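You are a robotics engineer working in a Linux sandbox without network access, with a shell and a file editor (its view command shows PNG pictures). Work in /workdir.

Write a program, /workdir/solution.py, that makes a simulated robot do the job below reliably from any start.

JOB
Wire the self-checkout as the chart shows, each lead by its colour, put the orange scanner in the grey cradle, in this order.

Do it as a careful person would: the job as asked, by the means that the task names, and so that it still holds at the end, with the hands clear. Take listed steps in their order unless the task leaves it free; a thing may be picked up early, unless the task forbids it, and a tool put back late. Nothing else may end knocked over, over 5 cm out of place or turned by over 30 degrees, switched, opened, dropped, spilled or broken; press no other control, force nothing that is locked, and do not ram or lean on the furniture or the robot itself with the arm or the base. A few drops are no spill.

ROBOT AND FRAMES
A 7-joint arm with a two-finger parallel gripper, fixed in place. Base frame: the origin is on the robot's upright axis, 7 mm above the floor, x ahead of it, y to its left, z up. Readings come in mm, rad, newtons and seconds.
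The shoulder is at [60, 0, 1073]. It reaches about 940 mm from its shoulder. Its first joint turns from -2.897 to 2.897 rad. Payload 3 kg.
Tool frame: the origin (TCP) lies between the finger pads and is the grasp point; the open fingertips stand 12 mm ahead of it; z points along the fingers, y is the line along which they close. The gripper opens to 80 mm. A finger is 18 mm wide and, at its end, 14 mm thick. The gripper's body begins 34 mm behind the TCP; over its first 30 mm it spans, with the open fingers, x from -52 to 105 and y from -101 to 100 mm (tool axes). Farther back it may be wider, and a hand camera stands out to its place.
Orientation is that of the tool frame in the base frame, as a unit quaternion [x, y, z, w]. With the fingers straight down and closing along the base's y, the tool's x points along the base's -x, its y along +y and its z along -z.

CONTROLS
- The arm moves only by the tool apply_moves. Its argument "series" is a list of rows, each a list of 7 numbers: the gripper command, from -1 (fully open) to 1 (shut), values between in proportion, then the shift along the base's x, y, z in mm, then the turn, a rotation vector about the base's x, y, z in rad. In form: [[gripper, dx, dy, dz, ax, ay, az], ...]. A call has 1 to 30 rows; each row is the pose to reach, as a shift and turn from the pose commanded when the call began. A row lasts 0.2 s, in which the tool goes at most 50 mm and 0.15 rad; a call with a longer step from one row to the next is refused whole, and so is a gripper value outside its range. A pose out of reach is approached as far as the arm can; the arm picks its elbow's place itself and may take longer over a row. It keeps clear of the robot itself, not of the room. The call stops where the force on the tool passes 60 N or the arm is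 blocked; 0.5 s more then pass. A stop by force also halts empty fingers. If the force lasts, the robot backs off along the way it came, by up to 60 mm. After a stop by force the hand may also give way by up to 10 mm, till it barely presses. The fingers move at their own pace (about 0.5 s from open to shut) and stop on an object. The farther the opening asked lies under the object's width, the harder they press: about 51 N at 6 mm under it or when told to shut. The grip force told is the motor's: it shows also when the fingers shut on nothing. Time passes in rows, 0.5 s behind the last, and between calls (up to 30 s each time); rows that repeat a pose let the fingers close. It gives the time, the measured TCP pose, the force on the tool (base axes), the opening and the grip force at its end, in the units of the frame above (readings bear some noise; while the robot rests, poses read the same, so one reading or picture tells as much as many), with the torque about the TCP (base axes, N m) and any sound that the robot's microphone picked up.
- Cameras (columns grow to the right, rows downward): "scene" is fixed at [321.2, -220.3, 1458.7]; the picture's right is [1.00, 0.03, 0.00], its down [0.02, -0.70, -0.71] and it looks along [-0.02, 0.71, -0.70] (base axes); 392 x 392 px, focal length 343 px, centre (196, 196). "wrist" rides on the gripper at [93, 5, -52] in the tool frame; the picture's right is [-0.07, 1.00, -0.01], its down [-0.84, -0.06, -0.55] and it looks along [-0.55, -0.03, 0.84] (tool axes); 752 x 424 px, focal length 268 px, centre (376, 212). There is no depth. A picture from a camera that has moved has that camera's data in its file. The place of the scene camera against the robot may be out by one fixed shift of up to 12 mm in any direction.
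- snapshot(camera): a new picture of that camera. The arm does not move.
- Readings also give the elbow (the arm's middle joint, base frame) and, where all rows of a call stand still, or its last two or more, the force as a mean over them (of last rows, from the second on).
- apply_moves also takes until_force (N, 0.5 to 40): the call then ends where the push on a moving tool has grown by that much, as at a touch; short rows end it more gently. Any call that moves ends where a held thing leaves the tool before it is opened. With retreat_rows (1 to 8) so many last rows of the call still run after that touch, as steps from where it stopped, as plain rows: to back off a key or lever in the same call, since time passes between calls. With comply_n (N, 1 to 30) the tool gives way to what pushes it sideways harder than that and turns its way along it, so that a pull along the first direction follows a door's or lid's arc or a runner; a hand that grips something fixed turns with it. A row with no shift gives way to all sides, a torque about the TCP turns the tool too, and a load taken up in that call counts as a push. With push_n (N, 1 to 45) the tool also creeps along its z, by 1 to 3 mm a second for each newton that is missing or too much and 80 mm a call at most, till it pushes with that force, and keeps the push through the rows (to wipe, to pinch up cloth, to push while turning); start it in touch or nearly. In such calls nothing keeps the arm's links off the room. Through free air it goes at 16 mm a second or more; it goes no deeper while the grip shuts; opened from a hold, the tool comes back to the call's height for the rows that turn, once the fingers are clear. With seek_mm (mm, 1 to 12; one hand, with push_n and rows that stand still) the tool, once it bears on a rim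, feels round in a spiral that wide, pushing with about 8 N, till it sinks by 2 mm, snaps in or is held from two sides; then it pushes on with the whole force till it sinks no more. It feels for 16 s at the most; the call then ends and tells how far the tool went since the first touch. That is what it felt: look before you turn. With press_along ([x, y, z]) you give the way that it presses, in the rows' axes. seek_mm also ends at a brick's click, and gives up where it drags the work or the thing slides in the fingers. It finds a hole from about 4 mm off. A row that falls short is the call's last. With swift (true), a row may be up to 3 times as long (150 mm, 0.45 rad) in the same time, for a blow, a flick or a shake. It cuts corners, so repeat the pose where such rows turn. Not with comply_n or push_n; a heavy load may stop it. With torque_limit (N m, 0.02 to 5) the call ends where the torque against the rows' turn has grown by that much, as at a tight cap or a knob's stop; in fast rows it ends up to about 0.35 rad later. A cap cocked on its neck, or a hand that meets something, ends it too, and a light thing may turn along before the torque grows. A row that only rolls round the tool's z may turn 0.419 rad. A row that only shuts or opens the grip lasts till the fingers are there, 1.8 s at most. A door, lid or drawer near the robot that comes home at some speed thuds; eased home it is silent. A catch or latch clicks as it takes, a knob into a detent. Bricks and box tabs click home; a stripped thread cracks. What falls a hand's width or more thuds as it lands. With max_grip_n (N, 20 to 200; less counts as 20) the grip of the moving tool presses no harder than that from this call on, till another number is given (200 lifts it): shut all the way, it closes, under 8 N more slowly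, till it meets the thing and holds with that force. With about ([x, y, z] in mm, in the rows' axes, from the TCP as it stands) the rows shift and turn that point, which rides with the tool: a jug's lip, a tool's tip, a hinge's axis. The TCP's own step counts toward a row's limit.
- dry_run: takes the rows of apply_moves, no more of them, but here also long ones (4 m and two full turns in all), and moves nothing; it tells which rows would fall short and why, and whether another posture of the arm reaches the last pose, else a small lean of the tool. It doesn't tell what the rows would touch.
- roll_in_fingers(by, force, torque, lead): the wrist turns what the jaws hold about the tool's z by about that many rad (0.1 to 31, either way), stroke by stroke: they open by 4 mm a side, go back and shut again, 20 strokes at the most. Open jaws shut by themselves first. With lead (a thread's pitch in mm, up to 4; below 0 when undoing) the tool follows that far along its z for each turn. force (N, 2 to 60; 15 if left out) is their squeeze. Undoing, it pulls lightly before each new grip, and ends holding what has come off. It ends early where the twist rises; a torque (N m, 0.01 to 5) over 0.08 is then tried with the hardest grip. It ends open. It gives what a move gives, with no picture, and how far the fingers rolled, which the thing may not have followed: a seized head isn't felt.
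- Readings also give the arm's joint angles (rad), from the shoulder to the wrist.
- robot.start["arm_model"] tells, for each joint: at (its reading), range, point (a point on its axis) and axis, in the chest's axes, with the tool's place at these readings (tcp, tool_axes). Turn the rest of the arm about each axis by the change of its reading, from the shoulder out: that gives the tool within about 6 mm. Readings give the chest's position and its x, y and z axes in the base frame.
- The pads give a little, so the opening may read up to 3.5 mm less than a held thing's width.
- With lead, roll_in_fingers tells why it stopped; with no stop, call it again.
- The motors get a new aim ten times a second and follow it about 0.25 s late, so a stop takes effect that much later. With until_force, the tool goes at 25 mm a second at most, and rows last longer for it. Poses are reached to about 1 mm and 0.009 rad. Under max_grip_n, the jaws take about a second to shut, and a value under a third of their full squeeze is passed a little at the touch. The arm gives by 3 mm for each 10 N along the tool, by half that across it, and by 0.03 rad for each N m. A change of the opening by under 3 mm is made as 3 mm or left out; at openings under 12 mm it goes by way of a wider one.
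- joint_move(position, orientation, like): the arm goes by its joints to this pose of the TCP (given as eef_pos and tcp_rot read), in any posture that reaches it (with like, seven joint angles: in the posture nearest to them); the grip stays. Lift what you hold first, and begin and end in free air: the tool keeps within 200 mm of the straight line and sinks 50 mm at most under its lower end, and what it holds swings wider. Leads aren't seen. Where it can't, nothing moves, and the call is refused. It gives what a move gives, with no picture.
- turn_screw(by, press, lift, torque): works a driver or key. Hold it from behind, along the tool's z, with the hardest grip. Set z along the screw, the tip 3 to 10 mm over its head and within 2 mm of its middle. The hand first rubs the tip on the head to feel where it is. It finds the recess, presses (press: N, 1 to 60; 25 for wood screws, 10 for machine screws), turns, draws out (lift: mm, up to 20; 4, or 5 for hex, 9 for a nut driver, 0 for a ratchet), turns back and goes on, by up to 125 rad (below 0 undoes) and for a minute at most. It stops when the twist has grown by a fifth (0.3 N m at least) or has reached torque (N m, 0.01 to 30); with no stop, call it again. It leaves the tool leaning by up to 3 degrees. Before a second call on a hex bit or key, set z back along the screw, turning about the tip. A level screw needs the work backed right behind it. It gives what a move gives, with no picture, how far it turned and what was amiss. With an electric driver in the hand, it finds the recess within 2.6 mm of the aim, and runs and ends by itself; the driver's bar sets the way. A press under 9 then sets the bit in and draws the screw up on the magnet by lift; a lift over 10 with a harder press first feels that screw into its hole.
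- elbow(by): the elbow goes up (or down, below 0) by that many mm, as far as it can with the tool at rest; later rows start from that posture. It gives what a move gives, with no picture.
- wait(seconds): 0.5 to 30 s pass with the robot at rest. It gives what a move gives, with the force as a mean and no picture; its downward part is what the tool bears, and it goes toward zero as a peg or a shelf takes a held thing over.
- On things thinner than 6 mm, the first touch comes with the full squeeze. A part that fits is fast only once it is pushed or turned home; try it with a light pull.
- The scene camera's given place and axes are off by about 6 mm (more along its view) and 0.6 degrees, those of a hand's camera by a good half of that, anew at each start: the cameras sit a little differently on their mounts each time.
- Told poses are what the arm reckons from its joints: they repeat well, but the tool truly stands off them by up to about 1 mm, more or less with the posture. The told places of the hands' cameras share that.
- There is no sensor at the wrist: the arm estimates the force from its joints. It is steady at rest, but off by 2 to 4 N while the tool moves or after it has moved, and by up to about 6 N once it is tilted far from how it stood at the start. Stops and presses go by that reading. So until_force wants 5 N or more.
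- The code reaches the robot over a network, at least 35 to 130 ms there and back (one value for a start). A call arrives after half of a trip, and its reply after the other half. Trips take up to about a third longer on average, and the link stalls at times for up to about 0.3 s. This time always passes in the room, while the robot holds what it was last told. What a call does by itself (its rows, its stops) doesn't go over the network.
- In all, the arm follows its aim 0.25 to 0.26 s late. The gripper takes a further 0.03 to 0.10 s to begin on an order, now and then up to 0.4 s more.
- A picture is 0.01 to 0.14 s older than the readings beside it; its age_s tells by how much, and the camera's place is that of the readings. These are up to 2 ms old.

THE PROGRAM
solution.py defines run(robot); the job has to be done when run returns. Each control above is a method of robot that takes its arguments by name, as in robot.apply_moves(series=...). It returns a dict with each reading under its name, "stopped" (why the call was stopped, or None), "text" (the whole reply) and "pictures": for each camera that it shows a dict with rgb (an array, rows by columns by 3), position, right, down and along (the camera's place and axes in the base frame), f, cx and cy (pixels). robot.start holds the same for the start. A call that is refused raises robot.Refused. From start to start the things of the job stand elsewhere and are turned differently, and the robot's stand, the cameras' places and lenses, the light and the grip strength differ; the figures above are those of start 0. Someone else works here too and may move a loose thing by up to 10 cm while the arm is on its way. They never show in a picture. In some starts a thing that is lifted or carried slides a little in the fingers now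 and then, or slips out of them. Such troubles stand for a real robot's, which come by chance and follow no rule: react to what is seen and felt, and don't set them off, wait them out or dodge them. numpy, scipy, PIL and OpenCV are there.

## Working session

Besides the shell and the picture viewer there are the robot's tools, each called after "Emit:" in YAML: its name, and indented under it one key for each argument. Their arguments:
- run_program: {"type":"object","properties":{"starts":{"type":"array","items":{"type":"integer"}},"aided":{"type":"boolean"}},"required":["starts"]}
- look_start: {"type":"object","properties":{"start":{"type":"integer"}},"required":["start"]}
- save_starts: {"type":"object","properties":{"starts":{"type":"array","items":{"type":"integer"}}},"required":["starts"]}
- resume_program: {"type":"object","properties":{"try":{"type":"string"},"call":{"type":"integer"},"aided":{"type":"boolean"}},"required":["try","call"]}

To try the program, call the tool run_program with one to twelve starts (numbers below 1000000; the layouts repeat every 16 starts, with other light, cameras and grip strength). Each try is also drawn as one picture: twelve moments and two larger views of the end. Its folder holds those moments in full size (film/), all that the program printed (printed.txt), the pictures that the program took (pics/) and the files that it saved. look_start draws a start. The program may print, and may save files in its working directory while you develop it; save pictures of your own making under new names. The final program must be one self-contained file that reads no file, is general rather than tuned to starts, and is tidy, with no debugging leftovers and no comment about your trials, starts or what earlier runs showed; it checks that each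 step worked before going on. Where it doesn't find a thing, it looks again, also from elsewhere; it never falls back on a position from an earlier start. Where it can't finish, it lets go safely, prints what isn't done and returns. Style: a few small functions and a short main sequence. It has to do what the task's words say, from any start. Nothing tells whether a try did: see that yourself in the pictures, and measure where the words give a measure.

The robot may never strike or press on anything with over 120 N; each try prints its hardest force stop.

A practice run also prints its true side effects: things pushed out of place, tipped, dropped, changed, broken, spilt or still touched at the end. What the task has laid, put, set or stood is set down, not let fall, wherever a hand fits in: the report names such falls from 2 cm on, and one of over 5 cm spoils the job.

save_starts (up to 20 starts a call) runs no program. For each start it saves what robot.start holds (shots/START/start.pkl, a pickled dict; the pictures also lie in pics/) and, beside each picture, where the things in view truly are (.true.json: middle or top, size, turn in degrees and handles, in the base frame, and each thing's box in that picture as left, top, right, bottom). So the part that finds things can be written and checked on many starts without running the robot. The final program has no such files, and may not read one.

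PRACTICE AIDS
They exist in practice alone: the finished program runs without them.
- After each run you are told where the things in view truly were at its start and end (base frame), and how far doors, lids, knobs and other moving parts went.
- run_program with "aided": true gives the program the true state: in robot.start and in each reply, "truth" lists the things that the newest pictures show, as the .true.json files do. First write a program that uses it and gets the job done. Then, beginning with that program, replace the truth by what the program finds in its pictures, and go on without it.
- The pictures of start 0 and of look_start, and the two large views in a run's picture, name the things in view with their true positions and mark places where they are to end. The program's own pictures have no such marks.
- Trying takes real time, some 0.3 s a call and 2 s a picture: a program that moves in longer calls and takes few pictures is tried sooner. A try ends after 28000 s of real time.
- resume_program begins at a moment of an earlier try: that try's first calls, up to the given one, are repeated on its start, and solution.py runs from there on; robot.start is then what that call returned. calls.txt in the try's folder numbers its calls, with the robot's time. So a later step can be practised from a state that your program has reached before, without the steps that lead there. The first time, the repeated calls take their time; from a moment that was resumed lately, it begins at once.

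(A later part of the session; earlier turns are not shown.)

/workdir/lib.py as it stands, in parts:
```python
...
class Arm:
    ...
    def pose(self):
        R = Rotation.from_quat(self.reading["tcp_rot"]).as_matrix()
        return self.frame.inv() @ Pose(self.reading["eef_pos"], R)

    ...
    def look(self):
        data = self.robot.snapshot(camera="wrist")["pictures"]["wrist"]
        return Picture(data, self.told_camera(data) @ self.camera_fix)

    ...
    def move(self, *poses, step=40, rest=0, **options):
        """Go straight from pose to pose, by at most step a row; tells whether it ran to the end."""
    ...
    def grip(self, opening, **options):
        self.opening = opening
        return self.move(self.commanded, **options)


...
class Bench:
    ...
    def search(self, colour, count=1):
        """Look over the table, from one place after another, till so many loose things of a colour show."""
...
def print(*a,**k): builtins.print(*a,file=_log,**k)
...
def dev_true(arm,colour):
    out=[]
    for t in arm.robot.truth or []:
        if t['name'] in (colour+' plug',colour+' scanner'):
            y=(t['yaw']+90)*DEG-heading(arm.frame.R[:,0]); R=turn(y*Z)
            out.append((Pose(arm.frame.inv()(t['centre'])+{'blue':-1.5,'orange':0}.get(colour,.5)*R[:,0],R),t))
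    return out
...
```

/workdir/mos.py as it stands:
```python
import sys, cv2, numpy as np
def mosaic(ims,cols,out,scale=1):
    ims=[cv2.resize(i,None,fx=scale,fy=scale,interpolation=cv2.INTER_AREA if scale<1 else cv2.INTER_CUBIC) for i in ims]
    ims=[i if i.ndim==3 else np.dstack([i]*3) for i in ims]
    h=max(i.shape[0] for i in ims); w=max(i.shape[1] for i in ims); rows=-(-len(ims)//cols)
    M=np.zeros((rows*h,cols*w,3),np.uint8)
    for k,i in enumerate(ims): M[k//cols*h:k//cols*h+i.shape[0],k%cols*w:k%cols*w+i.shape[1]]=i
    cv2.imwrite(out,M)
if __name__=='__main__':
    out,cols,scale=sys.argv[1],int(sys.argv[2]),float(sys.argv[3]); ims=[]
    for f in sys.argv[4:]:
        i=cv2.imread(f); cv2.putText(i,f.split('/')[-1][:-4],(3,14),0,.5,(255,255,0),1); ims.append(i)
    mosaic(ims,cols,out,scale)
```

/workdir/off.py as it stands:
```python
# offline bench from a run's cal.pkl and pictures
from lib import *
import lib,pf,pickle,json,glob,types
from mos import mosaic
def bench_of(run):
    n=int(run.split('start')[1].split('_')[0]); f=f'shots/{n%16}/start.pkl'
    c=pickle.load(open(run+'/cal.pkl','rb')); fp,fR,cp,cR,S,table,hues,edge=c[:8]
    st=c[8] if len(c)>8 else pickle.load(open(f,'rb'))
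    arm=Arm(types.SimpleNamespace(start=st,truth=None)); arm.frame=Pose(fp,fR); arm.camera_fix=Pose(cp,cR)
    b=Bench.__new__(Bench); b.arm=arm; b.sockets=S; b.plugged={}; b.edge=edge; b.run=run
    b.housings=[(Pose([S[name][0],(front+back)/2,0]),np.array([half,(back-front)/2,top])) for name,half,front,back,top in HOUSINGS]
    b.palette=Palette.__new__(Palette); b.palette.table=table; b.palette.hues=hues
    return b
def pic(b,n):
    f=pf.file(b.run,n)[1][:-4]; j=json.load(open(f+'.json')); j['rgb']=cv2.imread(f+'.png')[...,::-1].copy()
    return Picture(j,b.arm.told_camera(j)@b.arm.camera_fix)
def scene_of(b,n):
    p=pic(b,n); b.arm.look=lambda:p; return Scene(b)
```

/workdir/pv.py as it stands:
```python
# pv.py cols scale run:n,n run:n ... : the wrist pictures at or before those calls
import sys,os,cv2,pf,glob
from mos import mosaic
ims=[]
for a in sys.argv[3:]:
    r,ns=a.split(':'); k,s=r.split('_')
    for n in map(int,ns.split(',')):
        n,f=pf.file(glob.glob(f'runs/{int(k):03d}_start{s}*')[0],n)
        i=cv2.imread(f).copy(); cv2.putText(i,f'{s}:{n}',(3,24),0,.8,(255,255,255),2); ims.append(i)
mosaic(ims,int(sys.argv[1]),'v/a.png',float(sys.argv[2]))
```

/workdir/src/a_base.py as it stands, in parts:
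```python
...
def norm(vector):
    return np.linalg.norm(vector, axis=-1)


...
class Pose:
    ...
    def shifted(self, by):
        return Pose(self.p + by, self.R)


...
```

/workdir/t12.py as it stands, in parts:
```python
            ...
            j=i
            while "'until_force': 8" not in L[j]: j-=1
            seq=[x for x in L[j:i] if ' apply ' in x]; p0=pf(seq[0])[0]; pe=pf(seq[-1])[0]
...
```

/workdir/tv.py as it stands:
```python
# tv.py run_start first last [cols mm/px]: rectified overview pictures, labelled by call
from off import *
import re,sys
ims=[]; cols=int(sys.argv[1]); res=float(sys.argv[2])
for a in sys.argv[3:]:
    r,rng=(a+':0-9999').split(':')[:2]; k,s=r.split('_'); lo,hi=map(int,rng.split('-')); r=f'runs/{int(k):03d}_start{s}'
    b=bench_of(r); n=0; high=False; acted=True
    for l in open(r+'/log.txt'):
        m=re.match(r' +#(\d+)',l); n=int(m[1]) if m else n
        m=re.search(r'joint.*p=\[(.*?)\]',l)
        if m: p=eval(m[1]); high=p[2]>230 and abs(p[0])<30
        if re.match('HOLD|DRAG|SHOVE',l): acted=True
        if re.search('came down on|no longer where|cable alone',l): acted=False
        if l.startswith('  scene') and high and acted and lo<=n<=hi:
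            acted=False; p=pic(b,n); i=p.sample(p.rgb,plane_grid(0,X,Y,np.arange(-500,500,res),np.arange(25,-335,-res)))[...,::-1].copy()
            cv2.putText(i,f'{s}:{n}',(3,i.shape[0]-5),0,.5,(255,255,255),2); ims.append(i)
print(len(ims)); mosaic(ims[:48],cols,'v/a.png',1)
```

Emit:
run_program:
  starts: [131,134,137,141,95,118]
  aided: true

```text
start 131: the program ran to its end; ended at 905 s after 465 calls; force stops 0; side effects: none; picture: runs/052_start131/film.png
truly, at the start (base frame, mm): red lead middle [575.0, 148.0, 747.0]; red plug middle [463.0, 203.0, 748.0], turned 82.0 degrees; red plug middle [471.0, 279.0, 748.0], turned 32.0 degrees; yellow lead middle [399.0, 634.0, 744.0]; yellow plug middle [370.0, 497.0, 748.0], turned 140.0 degrees; yellow plug middle [464.0, 496.0, 748.0], turned -173.0 degrees; green lead middle [226.0, 479.0, 744.0]; green plug middle [322.0, 368.0, 748.0], turned -114.0 degrees; green plug middle [357.0, 405.0, 748.0], turned -114.0 degrees; blue lead middle [665.0, 154.0, 746.0]; blue plug middle [584.0, 265.0, 749.0], turned -31.0 degrees; blue plug middle [640.0, 304.0, 749.0], turned 48.0 degrees; orange scanner middle [511.0, 361.0, 755.0], turned 128.0 degrees; grey cradle top [534.0, 649.0, 788.0], turned -51.0 degrees
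truly, at the end (base frame, mm): red lead middle [455.0, 508.0, 768.0]; red plug middle [545.0, 504.0, 772.0], turned -51.0 degrees; red plug middle [380.0, 710.0, 771.0], turned -47.0 degrees; yellow lead middle [420.0, 450.0, 753.0]; yellow plug middle [569.0, 474.0, 770.0], turned 126.0 degrees; yellow plug middle [470.0, 599.0, 771.0], turned 129.0 degrees; green lead middle [567.0, 271.0, 760.0]; green plug middle [718.0, 286.0, 771.0], turned -54.0 degrees; green plug middle [619.0, 411.0, 771.0], turned -52.0 degrees; blue lead middle [628.0, 290.0, 762.0]; blue plug middle [811.0, 174.0, 772.0], turned -54.0 degrees; blue plug middle [646.0, 381.0, 772.0], turned -51.0 degrees; orange scanner middle [534.0, 648.0, 801.0], turned 129.0 degrees; grey cradle top [534.0, 649.0, 788.0], turned -51.0 degrees
RESULT 8 True

start 134: the program ran to its end; ended at 1016 s after 552 calls; force stops 1, the hardest at 64 N; side effects: none; picture: runs/052_start134/film.png
truly, at the start (base frame, mm): red lead middle [456.0, -209.0, 750.0]; red plug middle [443.0, -57.0, 752.0], turned -5.0 degrees; red plug middle [498.0, -62.0, 752.0], turned -6.0 degrees; yellow lead middle [466.0, 295.0, 749.0]; yellow plug middle [505.0, 133.0, 752.0], turned -132.0 degrees; yellow plug middle [553.0, 194.0, 752.0], turned -176.0 degrees; green lead middle [415.0, 137.0, 750.0]; green plug middle [403.0, -30.0, 752.0], turned 164.0 degrees; green plug middle [400.0, 13.0, 752.0], turned 172.0 degrees; blue lead middle [474.0, -290.0, 751.0]; blue plug middle [545.0, -179.0, 755.0], turned -17.0 degrees; blue plug middle [571.0, -162.0, 753.0], turned -26.0 degrees; orange scanner middle [585.0, -30.0, 759.0], turned -163.0 degrees; grey cradle top [691.0, 207.0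, 792.0], turned -91.0 degrees
truly, at the end (base frame, mm): red lead middle [533.0, 147.0, 766.0]; red plug middle [611.0, 352.0, 776.0], turned -88.0 degrees; red plug middle [608.0, 87.0, 776.0], turned -89.0 degrees; yellow lead middle [464.0, 136.0, 755.0]; yellow plug middle [608.0, 48.0, 775.0], turned -91.0 degrees; yellow plug middle [608.0, 207.0, 775.0], turned -90.0 degrees; green lead middle [472.0, -111.0, 758.0]; green plug middle [607.0, -32.0, 776.0], turned -91.0 degrees; green plug middle [605.0, -192.0, 775.0], turned -91.0 degrees; blue lead middle [537.0, -137.0, 766.0]; blue plug middle [605.0, -337.0, 776.0], turned -91.0 degrees; blue plug middle [608.0, -72.0, 776.0], turned -91.0 degrees; orange scanner middle [693.0, 206.0, 805.0], turned -91.0 degrees; grey cradle top [691.0, 207.0, 792.0], turned -91.0 degrees
RESULT 8 True

start 137: the program ran to its end; ended at 883 s after 448 calls; force stops 0; side effects: none; picture: runs/052_start137/film.png
truly, at the start (base frame, mm): red lead middle [375.0, 205.0, 745.0]; red plug middle [246.0, 282.0, 748.0], turned 33.0 degrees; red plug middle [290.0, 336.0, 748.0], turned 47.0 degrees; yellow lead middle [111.0, 583.0, 746.0]; yellow plug middle [203.0, 423.0, 748.0], turned -142.0 degrees; yellow plug middle [233.0, 564.0, 748.0], turned -171.0 degrees; green lead middle [146.0, 508.0, 745.0]; green plug middle [272.0, 449.0, 748.0], turned -144.0 degrees; green plug middle [279.0, 482.0, 748.0], turned -131.0 degrees; blue lead middle [392.0, 270.0, 745.0]; blue plug middle [251.0, 336.0, 749.0], turned 55.0 degrees; blue plug middle [283.0, 381.0, 749.0], turned 55.0 degrees; orange scanner middle [325.0, 522.0, 755.0], turned -130.0 degrees; grey cradle top [305.0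, 691.0, 788.0], turned -43.0 degrees
truly, at the end (base frame, mm): red lead middle [168.0, 558.0, 756.0]; red plug middle [335.0, 548.0, 771.0], turned -45.0 degrees; red plug middle [144.0, 730.0, 772.0], turned -42.0 degrees; yellow lead middle [222.0, 477.0, 752.0]; yellow plug middle [249.0, 631.0, 772.0], turned -43.0 degrees; yellow plug middle [365.0, 522.0, 772.0], turned -45.0 degrees; green lead middle [521.0, 326.0, 754.0]; green plug middle [424.0, 466.0, 772.0], turned -43.0 degrees; green plug middle [540.0, 357.0, 772.0], turned -44.0 degrees; blue lead middle [553.0, 279.0, 754.0]; blue plug middle [647.0, 259.0, 772.0], turned -44.0 degrees; blue plug middle [454.0, 440.0, 772.0], turned -42.0 degrees; orange scanner middle [303.0, 694.0, 801.0], turned -43.0 degrees; grey cradle top [305.0, 691.0, 788.0], turned -43.0 degrees
RESULT 8 True

start 141: the program ran to its end; ended at 1383 s after 768 calls; force stops 0; side effects: sc green lead a on the floor; sc green lead b on the floor; picture: runs/052_start141/film.png
truly, at the start (base frame, mm): red lead middle [495.0, 313.0, 741.0]; red plug middle [345.0, 346.0, 744.0], turned 67.0 degrees; red plug middle [367.0, 396.0, 744.0], turned 67.0 degrees; yellow lead middle [158.0, 689.0, 740.0]; yellow plug middle [285.0, 596.0, 744.0], turned -132.0 degrees; yellow plug middle [290.0, 634.0, 744.0], turned -130.0 degrees; green lead middle [150.0, 583.0, 740.0]; green plug middle [260.0, 451.0, 744.0], turned -107.0 degrees; green plug middle [243.0, 536.0, 744.0], turned -141.0 degrees; blue lead middle [570.0, 318.0, 743.0]; blue plug middle [471.0, 395.0, 745.0], turned 25.0 degrees; blue plug middle [494.0, 472.0, 745.0], turned 10.0 degrees; orange scanner middle [426.0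, 494.0, 751.0], turned 112.0 degrees; grey cradle top [428.0, 752.0, 784.0], turned -49.0 degrees
truly, at the end (base frame, mm): red lead middle [344.0, 601.0, 758.0]; red plug middle [271.0, 807.0, 768.0], turned -47.0 degrees; red plug middle [445.0, 607.0, 768.0], turned -48.0 degrees; yellow lead middle [314.0, 553.0, 748.0]; yellow plug middle [366.0, 698.0, 767.0], turned -48.0 degrees; yellow plug middle [470.0, 578.0, 767.0], turned -50.0 degrees; green lead middle [324.0, 447.0, 1.0]; green plug middle [273.0, 317.0, 4.0], turned -57.0 degrees; green plug middle [213.0, 340.0, 4.0], turned -19.0 degrees; blue lead middle [536.0, 393.0, 758.0]; blue plug middle [723.0, 288.0, 768.0], turned -52.0 degrees; blue plug middle [551.0, 488.0, 768.0], turned -50.0 degrees; orange scanner middle [428.0, 751.0, 797.0], turned 131.0 degrees; grey cradle top [428.0, 752.0, 784.0], turned -49.0 degrees; wiring chart middle [644.0, 778.0, 867.0], turned -52.0 degrees
RESULT 6 True

start 95: the program ran to its end; ended at 756 s after 382 calls; force stops 0; side effects: none; picture: runs/052_start95/film.png
truly, at the start (base frame, mm): red lead middle [441.0, 289.0, 752.0]; red plug middle [284.0, 354.0, 756.0], turned 53.0 degrees; red plug middle [349.0, 381.0, 756.0], turned 75.0 degrees; yellow lead middle [206.0, 643.0, 752.0]; yellow plug middle [243.0, 465.0, 756.0], turned -171.0 degrees; yellow plug middle [308.0, 579.0, 756.0], turned -175.0 degrees; green lead middle [68.0, 601.0, 752.0]; green plug middle [89.0, 494.0, 756.0], turned -81.0 degrees; green plug middle [182.0, 480.0, 756.0], turned -157.0 degrees; blue lead middle [619.0, 289.0, 752.0]; blue plug middle [462.0, 386.0, 757.0], turned 60.0 degrees; blue plug middle [566.0, 376.0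, 757.0], turned 86.0 degrees; orange scanner middle [408.0, 536.0, 763.0], turned 45.0 degrees; grey cradle top [326.0, 726.0, 796.0], turned -41.0 degrees
truly, at the end (base frame, mm): red lead middle [177.0, 568.0, 762.0]; red plug middle [164.0, 759.0, 779.0], turned -39.0 degrees; red plug middle [363.0, 586.0, 779.0], turned -43.0 degrees; yellow lead middle [235.0, 505.0, 760.0]; yellow plug middle [394.0, 560.0, 779.0], turned -41.0 degrees; yellow plug middle [273.0, 664.0, 779.0], turned -41.0 degrees; green lead middle [405.0, 363.0, 761.0]; green plug middle [575.0, 402.0, 780.0], turned -41.0 degrees; green plug middle [453.0, 508.0, 779.0], turned -44.0 degrees; blue lead middle [514.0, 313.0, 764.0]; blue plug middle [486.0, 482.0, 780.0], turned 140.0 degrees; blue plug middle [687.0, 309.0, 780.0], turned 139.0 degrees; orange scanner middle [327.0, 725.0, 809.0], turned 139.0 degrees; grey cradle top [326.0, 726.0, 796.0], turned -41.0 degrees
RESULT 8 True

start 118: the program ran to its end; ended at 802 s after 415 calls; force stops 0; side effects: none; picture: runs/052_start118/film.png
truly, at the start (base frame, mm): red lead middle [456.0, -209.0, 750.0]; red plug middle [443.0, -57.0, 752.0], turned -5.0 degrees; red plug middle [498.0, -62.0, 752.0], turned -6.0 degrees; yellow lead middle [465.0, 294.0, 749.0]; yellow plug middle [505.0, 134.0, 752.0], turned -136.0 degrees; yellow plug middle [557.0, 190.0, 752.0], turned -169.0 degrees; green lead middle [415.0, 139.0, 750.0]; green plug middle [408.0, -27.0, 752.0], turned 166.0 degrees; green plug middle [400.0, 13.0, 752.0], turned 171.0 degrees; blue lead middle [474.0, -290.0, 751.0]; blue plug middle [545.0, -176.0, 755.0], turned -18.0 degrees; blue plug middle [571.0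, -162.0, 753.0], turned -27.0 degrees; orange scanner middle [585.0, -30.0, 759.0], turned -163.0 degrees; grey cradle top [691.0, 207.0, 792.0], turned -91.0 degrees
truly, at the end (base frame, mm): red lead middle [531.0, 145.0, 764.0]; red plug middle [611.0, 351.0, 776.0], turned -86.0 degrees; red plug middle [606.0, 86.0, 776.0], turned -86.0 degrees; yellow lead middle [465.0, 142.0, 754.0]; yellow plug middle [607.0, 49.0, 775.0], turned -95.0 degrees; yellow plug middle [609.0, 208.0, 775.0], turned -90.0 degrees; green lead middle [475.0, -117.0, 759.0]; green plug middle [607.0, -33.0, 776.0], turned -90.0 degrees; green plug middle [605.0, -192.0, 776.0], turned -91.0 degrees; blue lead middle [534.0, -136.0, 766.0]; blue plug middle [605.0, -336.0, 776.0], turned -93.0 degrees; blue plug middle [607.0, -72.0, 776.0], turned -92.0 degrees; orange scanner middle [693.0, 209.0, 805.0], turned -89.0 degrees; grey cradle top [691.0, 207.0, 792.0], turned -91.0 degrees
RESULT 8 True
```

```bash
cd /workdir && ./st runs/052* | cut -c1-330; ./seg 52_141 30 110 150 | grep -v "snap wrist" | head -70
```

```text
118: S oDg Dy U Dy y+ y+ r+ r+ b+ b!(tool got) b- R- fast:False !(the fingers) b+ g+ g+ o=8 True
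131: oDg U y+ Dy !(cable alone) U Dy y!(on something) y!(on something) Dy <#176 pop> U yW12 !(yellow thing) U y+ y+ r+ r+ b+ b+ g+ F Dg U g+ o=8 True
134: S S S oDg Dy y- R- fast:True y+ r- R+ r+ b+ bW19 fl - <#347 STOP> R- fast:False !(the fingers) b- R- fast:False !(the fingers) b- R+ g- R+ g- R+ o=8 True
137: S S S oDg U y+ Dy y+ r+ Dr r+ b+ b+ Dg gW20 fl W3 !(green thing) g+ g+ o=8 True
141: oDg !(cable alone) Dg U Dg !(cable alone) Dy y- R- fast:False !(the fingers) y- R+ y+ r+ F Dr r+ Db b+ b+ Dg g- R- fast:False !(the fingers) gW21 fl W21 !(green thing) gW21 !(measured one)) gW12 !(green thing) gW12 <#572 thud> !(green thing) !(not found) !(not found) !(not found) !(not found) !(not found) !(not found) !(not
95: S S S oDg y+ y+ r+ r+ Db bW14 !(blue thing) b+ b+ g+ g+ o=8 True
#30 p=[14.7 -140.6 39.9] F=[2.1 -2.0 0.8] w=0.0/46.3 2
#31 p=[14.7 -140.6 17.6] F=[1.3 -4.8 -0.3] w=0.0/46.5 {uf7} 5
#32 p=[14.8 -140.7 12.7] F=[1.8 -4.9 0.3] w=0.0/46.7 {uf6} 14 stopped in row 9:  
TABLE 0.7077762697152821 edge -306.0 hues [108.71 290.98 354.83 224.59 325.32]
#33 p=[15.2 -141.4 112.3] F=[2.3 -2.7 -0.7] w=0.0/46.5 3
#34 p=[15.2 -141.1 112.2] F=[2.1 -2.9 -0.3] w=79.8/0.1 1
#35 joint p=[-2.1 -45.1 249.2] F=[2.7 0.2 0.6] w=79.8/0.0 0
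CHART [((('printer' 'red') ('reader' 'yellow') ('port 1' 'red') ('port 2' 'yellow') ('port 4' 'green') ('port 5' 'blue') ('card terminal' 'green') ('r
#37 joint p=[332.0 -142.9 257.4] F=[0.2 -2.0 -1.7] w=79.8/0.0 0
scene b(99,-136,165/89) b(55,-68,148/86) r(51,-263,-153/92) r(26,-214,-154/91) o(-49,-71,71/93)
#39 joint p=[2.2 -142.0 257.5] F=[0.7 -1.3 1.3] w=79.8/0.0 0
scene b(99,-135,163/89) b(55,-68,149/83) y(-175,-144,8/89) y(-201,-115,10/87) r(52,-263,-153/92) r(28,-213,-154/86) g(-82,-257,31/95) g(-158,-214,-2/9
#41 joint p=[-45.4 -41.9 137.4] F=[1.0 -1.1 4.0] w=79.8/0.0 0
scene b(99,-137,163/96) b(56,-69,149/92) y(-201,-117,10/98) y(-175,-145,7/98) o(-47,-72,71/98)
HOLD orange 0 -10 12.5 60.0 0 [] side 1 tilt 10
#43 p=[-45.3 -43.4 137.4] F=[1.6 -1.4 3.2] w=59.8/0.0 1
#44 joint p=[-50.2 -81.5 100.2] F=[2.9 -1.3 2.4] w=59.8/0.1 0
~hover orange at [-47.1 -71.1 13.0] pitch 0.0 score 0.94 true-off [0.5 0.7 0.1] dyaw -180 tilt 0 h 26
#46 p=[-50.3 -81.1 52.5] F=[1.7 -0.5 2.0] w=59.8/0.0 2
#47 p=[-50.5 -81.3 26.6] F=[-0.2 -1.8 1.4] w=59.8/0.0 {uf7} 9
#48 p=[-50.4 -81.6 26.4] F=[-0.3 -2.1 1.5] w=43.6/18.9 {'max_grip_n': 20} 1
#49 p=[-50.5 -81.4 26.4] F=[-0.1 -1.9 1.8] w=43.4/60.0 {'max_grip_n': 200} 1
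#50 p=[-50.0 -81.5 61.3] F=[2.1 -2.0 -0.6] w=43.4/59.9 3
#51 p=[485.8 -231.2 72.0] F=[0.7 -2.4 -0.4] w=43.2/60.4 {uf24} 30
#52 p=[485.4 -230.7 65.0] F=[2.0 -2.3 -0.2] w=43.2/60.2 {uf24} 1
~expected orange at [495.4 -230.7 52.1] pitch -0.2 score 0.89 true-off [1.0 0.1 -1.0] dyaw -180 tilt 0 h 26
~held orange at [496.7 -230.4 49.7] pitch -0.9 score 0.92 true-off [-0.4 -0.2 1.4] dyaw 180 tilt 0 h 26
#54 p=[485.3 -231.0 51.4] F=[2.7 -0.9 1.2] w=43.2/60.5 2
#55 p=[485.6 -231.4 42.3] F=[2.6 -1.4 1.4] w=43.2/60.5 {uf9} 2
#56 p=[485.6 -230.2 26.7] F=[1.9 -0.9 0.8] w=43.2/59.9 {uf6} 13 stopped in row 12:  
SETDOWN [0.74 0.83 0.62]
#57 p=[484.8 -230.9 26.3] F=[1.6 -1.0 1.0] w=53.2/0.1 1
#58 p=[484.8 -231.4 169.4] F=[2.0 -2.3 2.4] w=53.2/0.1 {uf10} 8
#59 joint p=[-278.2 -142.3 258.1] F=[2.8 -3.9 0.7] w=53.2/0.1 0
scene b(55,-68,149/87) b(98,-135,163/85) y(-175,-144,6/86) y(-200,-115,8/83) r(51,-262,-154/89) r(27,-213,-154/89) g(-158,-214,-2/95) g(-83,-257,33/89
DRAG green 1 slack 235 [-356. -283.] [-204.   77.] tilt 28
#61 p=[-278.0 -142.3 258.2] F=[2.8 -3.9 0.8] w=20.2/0.0 1
#62 joint p=[-354.5 -287.5 99.7] F=[2.3 -1.0 -0.2] w=20.2/0.0 0
#63 p=[-354.7 -287.7 42.1] F=[1.1 -1.8 1.7] w=20.2/0.0 2
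#64 p=[-354.3 -287.3 15.3] F=[1.1 -3.1 1.9] w=20.2/0.0 {uf7} 9
#65 p=[-354.6 -287.6 16.1] F=[0.9 -2.8 3.6] w=0.0/46.3 1
#66 p=[-354.7 -287.9 14.8] F=[1.3 -3.2 1.5] w=19.9/0.1 1
Trying again: the fingers did not shut on the cable alone
#67 p=[-354.7 -287.9 14.8] F=[1.2 -3.3 1.4] w=19.9/0.1 1
#68 p=[-354.5 -288.5 169.8] F=[1.7 -2.5 2.1] w=19.9/0.1 {uf10} 8
#70 joint p=[-278.1 -142.8 257.7] F=[0.8 -1.6 -0.2] w=19.9/0.0 0
scene b(56,-68,149/87) b(100,-136,163/85) y(-174,-143,6/85) y(-199,-115,9/83) r(28,-214,-153/89) r(52,-263,-153/89) g(-158,-215,9/93) g(-89,-256,22/89
DRAG green 7 slack 275 [-351. -266.] [-139.   60.] tilt 0
#72 p=[-278.0 -142.6 257.8] F=[0.5 -1.6 -0.2] w=19.9/0.1 1
#73 joint p=[-351.1 -266.7 100.6] F=[1.7 -1.4 -0.2] w=19.9/0.1 0
#74 p=[-351.3 -265.8 39.2] F=[3.7 -0.9 1.6] w=19.9/0.0 2
#75 p=[-351.2 -266.5 12.5] F=[2.4 -1.5 -0.1] w=19.9/0.1 {uf7} 9
#76 p=[-351.0 -266.5 12.5] F=[2.4 -1.5 -0.2] w=1.5/63.1 1
#77 p=[-450.6 -209.0 65.1] F=[3.7 -3.5 0.7] w=1.5/62.8 {uf12} 30
#78 p=[-489.7 -206.4 66.1] F=[2.0 -2.8 0.1] w=1.5/62.8 {uf12} 8
#79 p=[-489.5 -206.3 15.3] F=[-0.1 -4.1 1.7] w=1.5/62.7 {uf7} 10
#80 p=[-489.5 -206.3 15.5] F=[-0.1 -3.6 1.5] w=59.8/0.2 1
#81 p=[-489.4 -206.4 170.2] F=[1.6 -1.0 0.5] w=59.8/0.1 {uf10} 8
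UNHOOK 1 [-489.39 -206.35  170.2 ]
#83 p=[-489.5 -206.4 170.0] F=[1.6 -1.0 0.4] w=79.8/0.1 1
#84 p=[-489.5 -206.4 170.1] F=[1.5 -1.0 0.5] w=79.8/0.1 {uf15} 4
#85 p=[-489.5 -206.4 170.1] F=[1.5 -0.8 0.5] w=79.8/0.0 1
#86 joint p=[-278.3 -143.0 258.0] F=[1.2 -1.8 0.5] w=79.8/0.0 0
scene b(55,-68,149/87) b(98,-135,163/86) y(-175,-143,7/85) y(-199,-115,9/83) r(51,-262,-153/89) r(27,-213,-154/89) g(-229,-246,13/94) g(-296,-189,-1/9
DRAG green 0 slack 226 [-503. -248.] [-67.  42.] tilt 28
#88 p=[-278.1 -142.8 258.0] F=[0.6 -1.6 0.5] w=20.1/0.1 1
#89 joint p=[-501.0 -252.3 99.9] F=[1.1 -1.9 2.3] w=20.1/0.1 0
#90 p=[-500.4 -252.2 41.3] F=[1.0 -1.8 0.5] w=20.1/0.1 2
#91 p=[-500.6 -252.0 15.3] F=[0.5 -1.5 1.6] w=20.1/0.1 {uf7} 9
#92 p=[-500.6 -252.1 15.5] F=[0.6 -1.4 2.0] w=0.0/48.6 1
```

```bash
cd /workdir && python3 tv.py 2 1.8 52_141:0-130
```

```text
2
```

View /workdir/v/a.png

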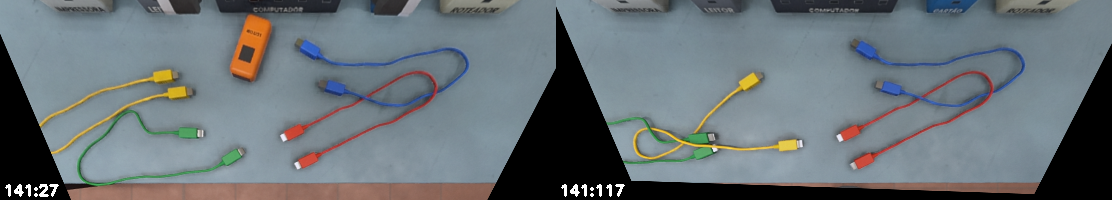

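```bash
cd /workdir && ./sm runs/052_start141 | sed 's/.*| #[0-9]* blue/…/' | cut -c1-1500; python3 tv.py 3 2.4 52_141:360-600
```

```text
… [-91 -183] 32 router | H 28 -3 5 29 24 B10 | SLID [-6 0 0] 2 | ok | #400 green [-242 -228] -6 port 4 | #402 green [-228 -250] 21 port 4 | DRAG green 2 slack 474 [-277 -225] [-21 77] tilt 0 | #418 green [-263 -149] -2 port 4 | H 0 -3 1 30 0 A10 | PUSH [0 -6 1] 0 | ROCK [1 1 8] 0 | FAST False [0 -8 3] | !#450 green thing has slipped out or sits badly in fingers | #466 green [40 -61] 102 port 4 | H 0 -3 1 30 0 A10 | WIDTH 207 | FLAT [0 1 5] 21 | WIDTH 206 | !#483 fingers did not shut squarely on green thing | #498 green [39 -61] 104 port 4 | H 0 -3 1 30 0 A10 | WIDTH 208 | !#512 a move ended early (stopped in row 2: held thing left tool | SETDOWN [0 1 -6] | #531 green [92 -185] 100 port 4 | H 0 -3 1 30 0 A10 | WIDTH 118 | ROLL -50 0 [46 -201 64] | !#545 fingers did not shut squarely on green thing | #560 green [60 -195] 97 port 4 | H 0 -3 1 30 0 A10 | WIDTH 120 | ROLL 50 0 [14 -230 64] | <thud> | !#574 fingers did not shut squarely on green thing | !#587 green lead is not found | !#602 green lead is not found | !#616 green lead is not found | !#629 green lead is not found | !#643 green lead is not found | !#658 green lead is not found | !#672 green lead is not found | !#685 green lead is not found | !#699 green lead is not found | !#712 green lead is not found | H 0 -10 12 60 0 A10 | SETDOWN [-1 0 5] | CRADLE [-3.4 -0.1] 0.69 | H 0 -10 12 60 0 A10 | SLID [0 0 -4] 1 | SETDOWN [1 0 -2] | CRADLE [3. -0.2] 0.66 | RESULT 6 True 1383 | Not done: green lead is not plugged in
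8
```

View /workdir/v/a.png

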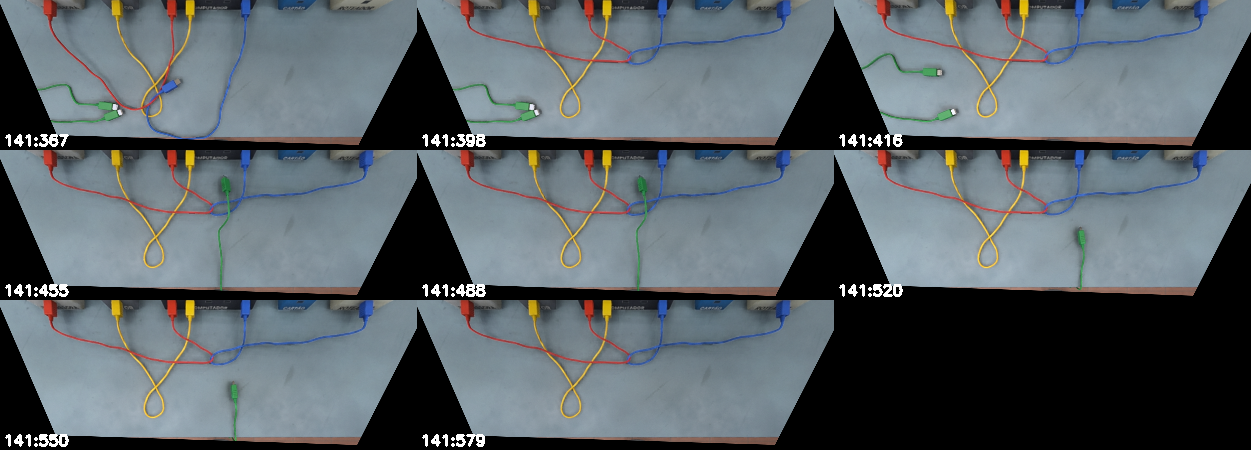

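```bash
cd /workdir && grep -h -B34 "^FAST False" runs/052_start141/log.txt | ./lg | sed -E "s/apply t=[0-9.]+ //; s/ t=[0-9.]+//; s/'until_force': /uf/; s/^ +//" | cut -c1-130
```

```text
~held yellow at [-199.7 -55.6 58.9] pitch 1.6 score 0.80 true-off [-0.5 1.2 1.2] dyaw 0 tilt 90 h 12
#130 p=[-199.9 -41.0 54.0] F=[0.2 -0.8 2.2] w=16.9/63.1 2
#131 p=[-199.9 -36.9 39.4] F=[0.8 -1.6 2.8] w=16.9/62.7 {uf8} 4
#132 p=[-200.4 -31.5 39.2] F=[1.1 -4.0 2.9] w=16.9/63.2 {uf9} 9 stopped in row 8:  changed by as much as was asked
#133 p=[-200.3 -30.2 39.5] F=[0.8 -10.2 2.6] w=16.9/63.1 3
#134 p=[-200.4 -30.0 39.7] F=[2.1 -16.2 2.9] w=16.9/62.5 2
#135 p=[-200.2 -29.6 39.8] F=[2.7 -19.5 3.5] w=16.9/63.1 1
#136 p=[-200.2 -29.6 39.9] F=[3.7 -25.3 5.2] w=16.9/63.5 1
#137 p=[-200.0 -30.2 39.8] F=[-0.3 -4.3 3.2] w=16.9/62.3 1
#138 p=[-200.5 -29.9 41.9] F=[1.6 -3.5 0.8] w=16.8/63.0 {'push_n': 12 'seek_mm': 4} 4 the tool went since the first touch: [0.0 0.
#139 p=[-200.5 -28.9 42.1] F=[5.7 -19.4 4.7] w=16.8/63.3 4
#140 p=[-200.6 -28.5 42.3] F=[7.3 -36.1 5.9] w=16.8/62.8 4
#141 p=[-200.5 -27.2 42.5] F=[5.5 -37.8 6.0] w=16.8/63.1 2
#142 p=[-200.5 -27.1 42.6] F=[5.7 -40.9 5.3] w=16.8/62.5 2
#143 p=[-200.4 -26.7 42.5] F=[3.8 -43.4 7.0] w=16.8/63.0 1
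#144 p=[-200.4 -26.5 42.6] F=[5.3 -48.3 6.8] w=16.8/63.4 1
#145 p=[-200.4 -26.5 42.5] F=[1.9 -6.2 2.8] w=16.8/62.5 1
PUSH [-0.32 -2.84  3.15] 0
#146 p=[-200.3 -26.5 42.5] F=[1.4 -0.4 1.5] w=22.8/0.0 1
#147 p=[-200.1 -68.1 34.3] F=[1.1 -3.0 0.6] w=22.8/0.0 5
#148 p=[-200.2 -68.1 34.0] F=[1.1 -2.9 0.5] w=9.8/0.0 1
#149 p=[-201.0 -47.8 31.9] F=[2.5 -7.7 1.1] w=9.8/0.1 {uf12} 10 stopped in row 10:  changed by as much as was asked
#150 p=[-201.0 -48.0 31.8] F=[3.2 -20.8 -2.2] w=9.8/0.2 4
#151 p=[-201.1 -47.8 30.9] F=[6.1 -36.3 -2.5] w=9.8/0.4 4
#152 p=[-201.0 -47.6 30.5] F=[5.5 -43.6 -3.6] w=9.8/0.1 2
#153 p=[-201.0 -47.6 30.9] F=[5.4 -46.5 -4.5] w=9.8/1.1 2
#154 p=[-200.8 -47.5 31.1] F=[5.2 -51.0 -4.3] w=9.8/0.2 2
#155 p=[-200.6 -48.3 29.8] F=[2.7 -8.3 -0.3] w=9.8/0.5 1
ROCK [ -0.35 -21.79  -3.84] 0
#156 p=[-200.7 -50.7 29.7] F=[2.3 -2.1 0.4] w=9.8/0.1 1
#157 p=[-200.6 -50.6 29.9] F=[1.9 -1.9 0.5] w=22.6/0.1 1
#158 p=[-200.8 -26.2 39.2] F=[0.8 -2.4 1.9] w=22.6/0.0 {uf10} 6
#159 p=[-200.0 -25.6 39.4] F=[1.3 -2.3 1.5] w=0.0/47.9 1
#160 p=[-200.3 -35.1 39.1] F=[0.0 -3.0 -0.3] w=0.0/47.9 {uf14} 9
FAST False [ -0.26 -11.48  -0.25]
--
#419 p=[-260.3 -95.9 138.0] F=[-0.0 -2.9 2.2] w=29.8/0.0 1
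#420 joint p=[-263.6 -150.4 100.4] F=[1.3 -2.8 1.1] w=29.8/0.1 0
~hover green at [-260.4 -150.1 6.0] pitch 0.0 score 0.99 true-off [-1.4 -0.3 0.1] dyaw 1 tilt 90 h 12
#422 p=[-264.0 -149.3 40.8] F=[3.0 -3.4 0.3] w=29.8/0.1 2
#423 p=[-263.8 -149.5 15.0] F=[2.7 -4.1 0.7] w=29.8/0.0 {uf7} 9
#424 p=[-263.9 -149.5 15.3] F=[2.8 -3.8 0.9] w=17.4/18.6 {'max_grip_n': 20} 1
#425 p=[-263.9 -149.5 15.3] F=[2.8 -4.0 0.9] w=16.9/57.1 {'max_grip_n': 200} 1
#426 p=[-263.5 -149.2 50.4] F=[0.6 -2.9 -1.2] w=16.9/56.1 3
#427 p=[39.4 -58.9 69.2] F=[0.2 -3.7 0.9] w=16.9/56.5 {uf24} 22
~expected green at [39.5 -55.9 60.6] pitch 0.0 score 0.86 true-off [0.7 0.2 -0.5] dyaw 0 tilt 90 h 13
~held green at [39.1 -54.6 59.1] pitch 1.5 score 0.86 true-off [-0.5 -0.2 1.1] dyaw 0 tilt 90 h 13
#429 p=[39.4 -36.0 53.1] F=[0.7 -4.3 2.7] w=16.9/56.2 2
#430 p=[39.8 -31.4 38.5] F=[-0.9 -3.3 3.0] w=16.9/56.7 {uf8} 4
#431 p=[39.3 -26.6 38.7] F=[0.3 -6.1 2.6] w=16.9/56.2 {uf9} 9 stopped in row 8:  changed by as much as was asked
#432 p=[39.5 -25.2 39.0] F=[0.5 -12.6 2.9] w=16.9/56.8 2
#433 p=[39.6 -25.0 39.1] F=[1.7 -16.7 4.0] w=16.9/56.9 1
#434 p=[39.6 -24.8 39.2] F=[1.7 -22.1 6.1] w=16.9/56.7 1
#435 p=[39.6 -25.1 39.3] F=[0.6 -8.0 3.6] w=16.9/56.3 1
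#436 p=[39.8 -24.7 39.7] F=[1.5 -12.3 0.5] w=16.9/57.0 {'push_n': 12 'seek_mm': 4} 4 the tool went since the first touch: [0.6 0.1
PUSH [-0.12 -5.73  1.19] 0
#437 p=[39.8 -26.7 40.0] F=[0.7 -2.3 0.9] w=22.9/0.0 1
#438 p=[41.1 -65.6 36.2] F=[-0.6 -3.4 1.5] w=22.9/0.1 6
#439 p=[40.8 -65.4 36.0] F=[-0.1 -3.1 1.5] w=9.8/0.0 1
#440 p=[40.4 -35.2 35.8] F=[-0.1 -3.2 1.0] w=9.8/0.0 {uf12} 10
#441 p=[40.0 -29.3 37.9] F=[0.3 -2.7 -0.4] w=9.8/0.0 4
#442 p=[40.4 -26.1 41.0] F=[1.7 -2.8 -0.5] w=9.8/0.1 1
ROCK [0.52 0.6  7.95] 0
#443 p=[40.8 -26.0 43.9] F=[2.1 -2.9 1.0] w=9.8/0.1 1
#444 p=[40.8 -26.0 43.8] F=[2.3 -2.8 0.9] w=22.8/0.1 1
#445 p=[40.3 -19.3 42.0] F=[0.5 -3.4 0.3] w=22.8/0.1 {uf10} 2
#446 p=[40.8 -19.3 41.7] F=[1.0 -3.5 0.4] w=0.0/48.2 1
#447 p=[40.2 -27.2 41.6] F=[2.5 -4.0 0.3] w=0.0/48.2 {uf14} 10
FAST False [ 0.21 -8.26  3.09]
```

```bash
cd /workdir && cat > t21.py <<'EOF'
import glob,re,sys,numpy as np
def V(s): return np.array([float(x) for x in re.findall(r'-?\d+\.?\d*',s)])
rows=[]
for pat in sys.argv[2:]:
  for r in sorted(glob.glob(f'runs/0{pat}_*')):
    L=open(r+'/log.txt').read().split('\n')
    for i,l in enumerate(L):
        if l.startswith('PUSH'):
            j=max(k for k in range(i) if '~held' in L[k]); col=L[j].split()[1]
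            calls=[(V(re.search(r'p=\[(.*?)\]',c)[1]),V(re.search(r'F=\[(.*?)\]',c)[1]),c) for c in L[j:i] if ' p=[' in c]
            off=V(l.split(']')[0]); home=calls[-1][0]-off; ok=l.endswith('1')
            ex=V(re.search(r'true-off \[(.*?)\]',L[j-1])[1]) if 'true-off' in L[j-1] else np.zeros(3)
            pre=[c for c in calls[2:] if 'snap' not in c[2] and 'seek' not in c[2]]
            k=next((n for n,c in enumerate(calls) if 'snap' in c[2] or 'seek' in c[2]),len(calls)); before=calls[2:k] or calls[2:3]
            b=max(before,key=lambda c:-c[1][1])
            rock=next((x for x in L[i+1:i+30] if x.startswith(('ROCK','NEXT','PUSH'))),'')
            rows.append((r[-3:]+':'+re.search(r'#(\d+)',calls[2][2])[1],col[0],round(home[0]),ok,any('seek' in c[2] for c in calls),(calls[2][0]-home)[1],(b[0]-home),b[1],off,ex,rock if rock.startswith('ROCK') else '',re.search(r'/([\d.]+)',calls[0][2])[1]))
np.set_printoptions(precision=1,suppress=True)
for c in 'yrgb':
    g=[x for x in rows if x[1]==c and x[3] and not x[4]]
    print(c,len(g),'touch',np.percentile([x[5] for x in g],[5,25,50,75,95]),'deep',np.percentile([x[6][1] for x in g],[5,25,50,75,95]),'F',np.percentile([-x[7][1] for x in g],[5,50,95]),'off',np.mean([x[9] for x in g],0),np.std([x[9] for x in g],0))
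if sys.argv[1]=='1':
  for x in rows:
    if not x[3] or x[4]: print(*x[:3],'OK' if x[3] else '--','seek' if x[4] else '',f'{x[5]:.1f}',x[6],x[7].round(),'end',x[8],'true',x[9],x[10][5:],x[11])
EOF
python3 t21.py 1 45 52 | sed -E 's/ +/ /g; s/\[ /[/g'
```

```text
y 27 touch [-8.2 -7.2 -5.4 -2.9 -1. ] deep [-4.9 -3.8 -3.2 -1.7 -1. ] F [-0.5 13.5 25.1] off [-0.4 -0.1 -0.4] [0.9 0.6 0.7]
r 27 touch [-7.9 -6.9 -5.5 -4.2 -0.9] deep [-5.5 -3.7 -3.4 -2.6 -0.9] F [4.8 13.9 24.5] off [0.1 -0.1 -0.3] [0.8 0.6 0.8]
g 24 touch [-7.5 -6.6 -5.2 -2.7 -1.3] deep [-4.9 -4.2 -2.9 -1.4 -1. ] F [5.1 13.9 29. ] off [0.2 -0.1 -0.3] [0.8 0.6 0.8]
b 27 touch [-9.9 -7.2 -5. -3.6 -1.5] deep [-4.3 -3.3 -2.8 -1.5 -0.4] F [-0.1 15.4 24.9] off [-0.2 -0.1 -0.4] [2.3 0.6 0.8]
129:185 r -345 -- -9.5 [0.2 -4.1 1.8] [2. -29. 3.] end [0.2 -4.1 1.8] true [0.2 -0.7 -0.6] [-0.27 -15.41 2.52] 1 32.4
129:354 b 80 -- -7.8 [0.2 -3.4 -0.1] [-1. -27. 3.] end [0.2 -3.4 -0.1] true [-0.5 -0.4 -1.3] [0.52 -19.25 -0.56] 1 32.0
129:398 g 40 -- -9.3 [0. -4.5 1.7] [-0. -28. 3.] end [-0. -4.6 1.7] true [0.2 -0.4 1.3] [0.11 -18.11 -0.32] 1 32.0
134:135 y -200 -- -8.9 [-0. -4.7 1.9] [2. -30. 4.] end [-0. -4.7 2. ] true [0.8 -1.1 -0.2] [-0.95 -14.51 1.44] 1 26.7
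134:339 r -80 -- seek -10.8 [-0.3 -10.8 0.4] [-0. -21. 2.] end [-2.8 -9.4 -4. ] true [-0.8 -1.6 6.9] 27.1
134:350 r -80 -- seek -13.7 [-0.5 -13.6 -0.1] [0. -22. 3.] end [4.4 -14.3 -5.5] true [-0.7 -2. 4. ] 27.5
134:482 b 345 -- -9.3 [0.1 -3.9 0.9] [-2. -27. -0.] end [0.1 -3.8 0.9] true [-1.8 -1.6 0. ] [-1.69 -21.42 5. ] 0 27.1
134:545 b 80 -- -9.2 [-0.3 -8.7 0.8] [-1. -25. -3.] end [-0.1 -8.7 0.8] true [0.1 -1.5 1.2] [-0.25 -15.4 4.4 ] 0 27.5
134:676 g 200 -- -6.5 [0.1 -3.4 0.7] [-2. -27. 4.] end [0.1 -3.3 0.7] true [0.2 -0.9 -0.2] [0.79 -18.79 -0.86] 1 26.9
137:223 r -80 -- -5.1 [0.3 2.1 1.1] [1. -34. 3.] end [0.4 2. 0.9] true [-3.9 -0. 1. ] [0. -25.18 -0.73] 1 40.1
118:279 b 344 -- -9.8 [0.3 -9.2 0.9] [-3. -24. 2.] end [0.3 -9.1 1. ] true [0.6 -0.5 0.7] [-0.23 -6. 1.2 ] 0 21.3
134:149 y -200 -- -9.7 [-0.4 -3.3 1.1] [2. -22. 1.] end [-0.3 -3. 1.5] true [1. -1. 0.] [0.1 -18.2 -0.87] 0 18.7
134:220 r -80 -- -6.0 [-0.3 -3.4 0.8] [0. -25. 3.] end [-0.1 -3.6 0.9] true [-0.1 -1.6 0.1] [0.21 -19.1 -1.28] 1 26.7
134:327 b 345 -- seek -11.2 [-0.1 -11. -0.1] [-1. -25. 2.] end [-0.6 -4.3 5.4] true [-1.8 -1.1 -3.5] [1.58 -25.78 5.2 ] 0 26.6
134:376 b 345 -- -9.2 [0.5 -8.7 1.3] [-2. -26. 0.] end [0.4 -8.6 1.3] true [-2.1 -0.2 -0.2] [-0.23 -6.2 1.7 ] 0 27.2
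134:418 b 345 -- -10.0 [0.2 -4.7 0.1] [-3. -26. 3.] end [0.1 -4.7 0.1] true [-1.5 -1.1 -0. ] [0.49 -17.6 -0.3 ] 1 17.5
134:460 g 40 -- -6.7 [-0.3 -4.4 0. ] [0. -26. 4.] end [-0.4 -4.2 0.6] true [0.3 -0.8 0.4] [-0.51 -17.81 -0.72] 1 27.3
134:499 g 200 -- -6.2 [0.2 -3.2 0.2] [-1. -26. 4.] end [0.2 -3.2 0.2] true [-1.4 -0.7 -0.3] [0.11 -19. -1.29] 1 27.1
141:132 y -200 -- seek -7.8 [-0.1 -5.9 0.5] [4. -25. 5.] end [-0.3 -2.8 3.1] true [-0.3 1.1 -0.6] [-0.35 -21.79 -3.84] 0 63.1
141:183 y -200 -- seek -7.5 [-0.4 -5.9 0.5] [2. -22. 1.] end [0.3 -0.7 2.1] true [-0.5 1.4 -0.4] [-0.07 -24.68 -1.59] 1 56.7
141:224 y -40 OK seek -8.3 [0.2 -5.6 0.2] [2. -21. 1.] end [-0.1 0.7 1.7] true [0.2 0.9 0.5] 63.3
141:431 g 40 -- seek -7.6 [-0.3 -5.8 0.7] [2. -22. 6.] end [-0.1 -5.7 1.2] true [0.7 0.2 -0.5] [0.52 0.6 7.95] 0 56.2
```

```bash
cd /workdir && cat > resume.txt <<'EOF'
dict(run='052_start141',code='''
seat=b.seat('reader')
def T(tag):
    arm.look()
    for p,t in dev_true(arm,'yellow'):
        if norm(p.p-seat.p)<60: print(tag,(p.p-seat.p).round(1),t['yaw'],t['tilt'],t['foot_top_z'],arm.frame(seat.p).round(1))
T('stuck')
arm.grip(23); T('open')
arm.move(arm.pose.shifted(-30*Y+10*Z)); T('back')
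''',**{'in':''})
EOF
```

```text
(no output)
```

Emit:
resume_program:
  try: "052_start141"
  call: 137
  aided: true

```text
start 141: the program ran to its end; ended at 282 s after 7 calls; force stops 0; side effects: none; picture: runs/053_start141/film.png
truly, at the start (base frame, mm): red lead middle [495.0, 313.0, 741.0]; red plug middle [345.0, 346.0, 744.0], turned 67.0 degrees; red plug middle [367.0, 396.0, 744.0], turned 67.0 degrees; yellow lead middle [158.0, 689.0, 740.0]; yellow plug middle [285.0, 596.0, 744.0], turned -132.0 degrees; yellow plug middle [290.0, 634.0, 744.0], turned -130.0 degrees; green lead middle [150.0, 583.0, 740.0]; green plug middle [260.0, 451.0, 744.0], turned -107.0 degrees; green plug middle [243.0, 536.0, 744.0], turned -141.0 degrees; blue lead middle [570.0, 318.0, 743.0]; blue plug middle [471.0, 395.0, 745.0], turned 25.0 degrees; blue plug middle [494.0, 472.0, 745.0], turned 10.0 degrees; orange scanner middle [426.0, 494.0, 751.0], turned 112.0 degrees; grey cradle top [428.0, 752.0, 784.0], turned -49.0 degrees
truly, at the end (base frame, mm): red lead middle [495.0, 313.0, 741.0]; red plug middle [345.0, 346.0, 744.0], turned 67.0 degrees; red plug middle [367.0, 396.0, 744.0], turned 67.0 degrees; yellow lead middle [206.0, 616.0, 743.0]; yellow plug middle [354.0, 671.0, 744.0], turned -67.0 degrees; yellow plug middle [277.0, 469.0, 744.0], turned -147.0 degrees; green lead middle [92.0, 692.0, 742.0]; green plug middle [172.0, 569.0, 744.0], turned -117.0 degrees; green plug middle [190.0, 597.0, 744.0], turned -136.0 degrees; blue lead middle [570.0, 318.0, 743.0]; blue plug middle [471.0, 395.0, 745.0], turned 25.0 degrees; blue plug middle [494.0, 472.0, 745.0], turned 10.0 degrees; orange scanner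 middle [661.0, 31.0, 751.0], turned 41.0 degrees; grey cradle top [428.0, 752.0, 784.0], turned -49.0 degrees; wiring chart middle [644.0, 778.0, 867.0], turned -52.0 degrees
RESULT 0 False
```

```bash
cd /workdir && ./rl; grep "END\|~check" runs/052_start141/log.txt | cut -c1-150; grep -h "#138 \|#436 " runs/052_start141/log.txt | cut -c120-; python3 pv.py 2 1 53_141:1,3,5 52_141:161
```

```text
   #1 snap wrist 
stuck [-0.5 -6.5  0.1] -49.0 89 [762.0 774.0] [366.6 698.2 767.9]
   #2 p=[-199.9 -30.8 39.9] F=[0.8 -0.4 1.9] r=[0.1 -0.1 -0.1] w=22.9/0.0 {} 1
   #3 snap wrist 
open [ 12.4 -26.8 -23.9] -67.0 90 [738.0 750.0] [366.6 698.2 767.9]
   #4 p=[-200.2 -59.8 49.7] F=[0.1 -1.8 3.1] r=[0.0 -0.2 -0.4] w=22.9/0.1 {} 1
   #5 snap wrist 
back [ 12.4 -26.8 -23.9] -67.0 90 [738.0 750.0] [366.6 698.2 767.9]
   #6 joint p=[1.7 -142.5 257.7] F=[2.0 -2.0 1.0] r=[-0.9 -4.0 179.9] w=22.9/0.1 {} 0
   #7 snap wrist 
RESULT 0 False 282.1
  ~END printer red at [-344.7, -15.7, 30.6] pitch 0.0 score 0.00 true-off [-0.5, 0.2, -0.5] dyaw 2 tilt 90 h 12
  ~END reader yellow at [-200.0, -15.6, 30.0] pitch 0.0 score 0.00 true-off [-0.1, 0.3, -0.9] dyaw 1 tilt 92 h 13
  ~END port 1 red at [-79.8, -16.1, 30.2] pitch 0.0 score 0.00 true-off [0.6, -0.0, -0.1] dyaw 1 tilt 90 h 12
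  ~END port 2 yellow at [-39.9, -16.0, 30.1] pitch 0.0 score 0.00 true-off [0.4, 1.6, -1.0] dyaw -1 tilt 91 h 13
  ~END port 4 green at [39.9, -15.9, 29.9] pitch 0.0 score 0.00 true-off [-319.5, 13.1, -763.8] dyaw -8 tilt 90 h 12
  ~END port 5 blue at [79.9, -15.9, 29.9] pitch 0.0 score 0.00 true-off [0.6, 0.4, 0.2] dyaw -1 tilt 90 h 15
  ~END card terminal green at [199.7, -15.7, 29.6] pitch 0.0 score 0.00 true-off [-319.7, 172.9, -763.5] dyaw -8 tilt 90 h 12
  ~END router blue at [344.8, -15.6, 29.3] pitch 0.0 score 0.00 true-off [-0.6, 1.5, 0.8] dyaw -3 tilt 90 h 14
  ~END cradle orange at [-200.0, 65.9, 59.0] pitch 0.0 score 0.00 true-off [-0.5, -0.3, 0.1] dyaw -180 tilt 0 h 26
he tool went since the first touch: [0.0, 0.6, 2.0] stopped in row 4: it sank and bears again, or is held from two sides; the commanded pose is now the measured one
e tool went since the first touch: [0.6, 0.1, 1.0]
```

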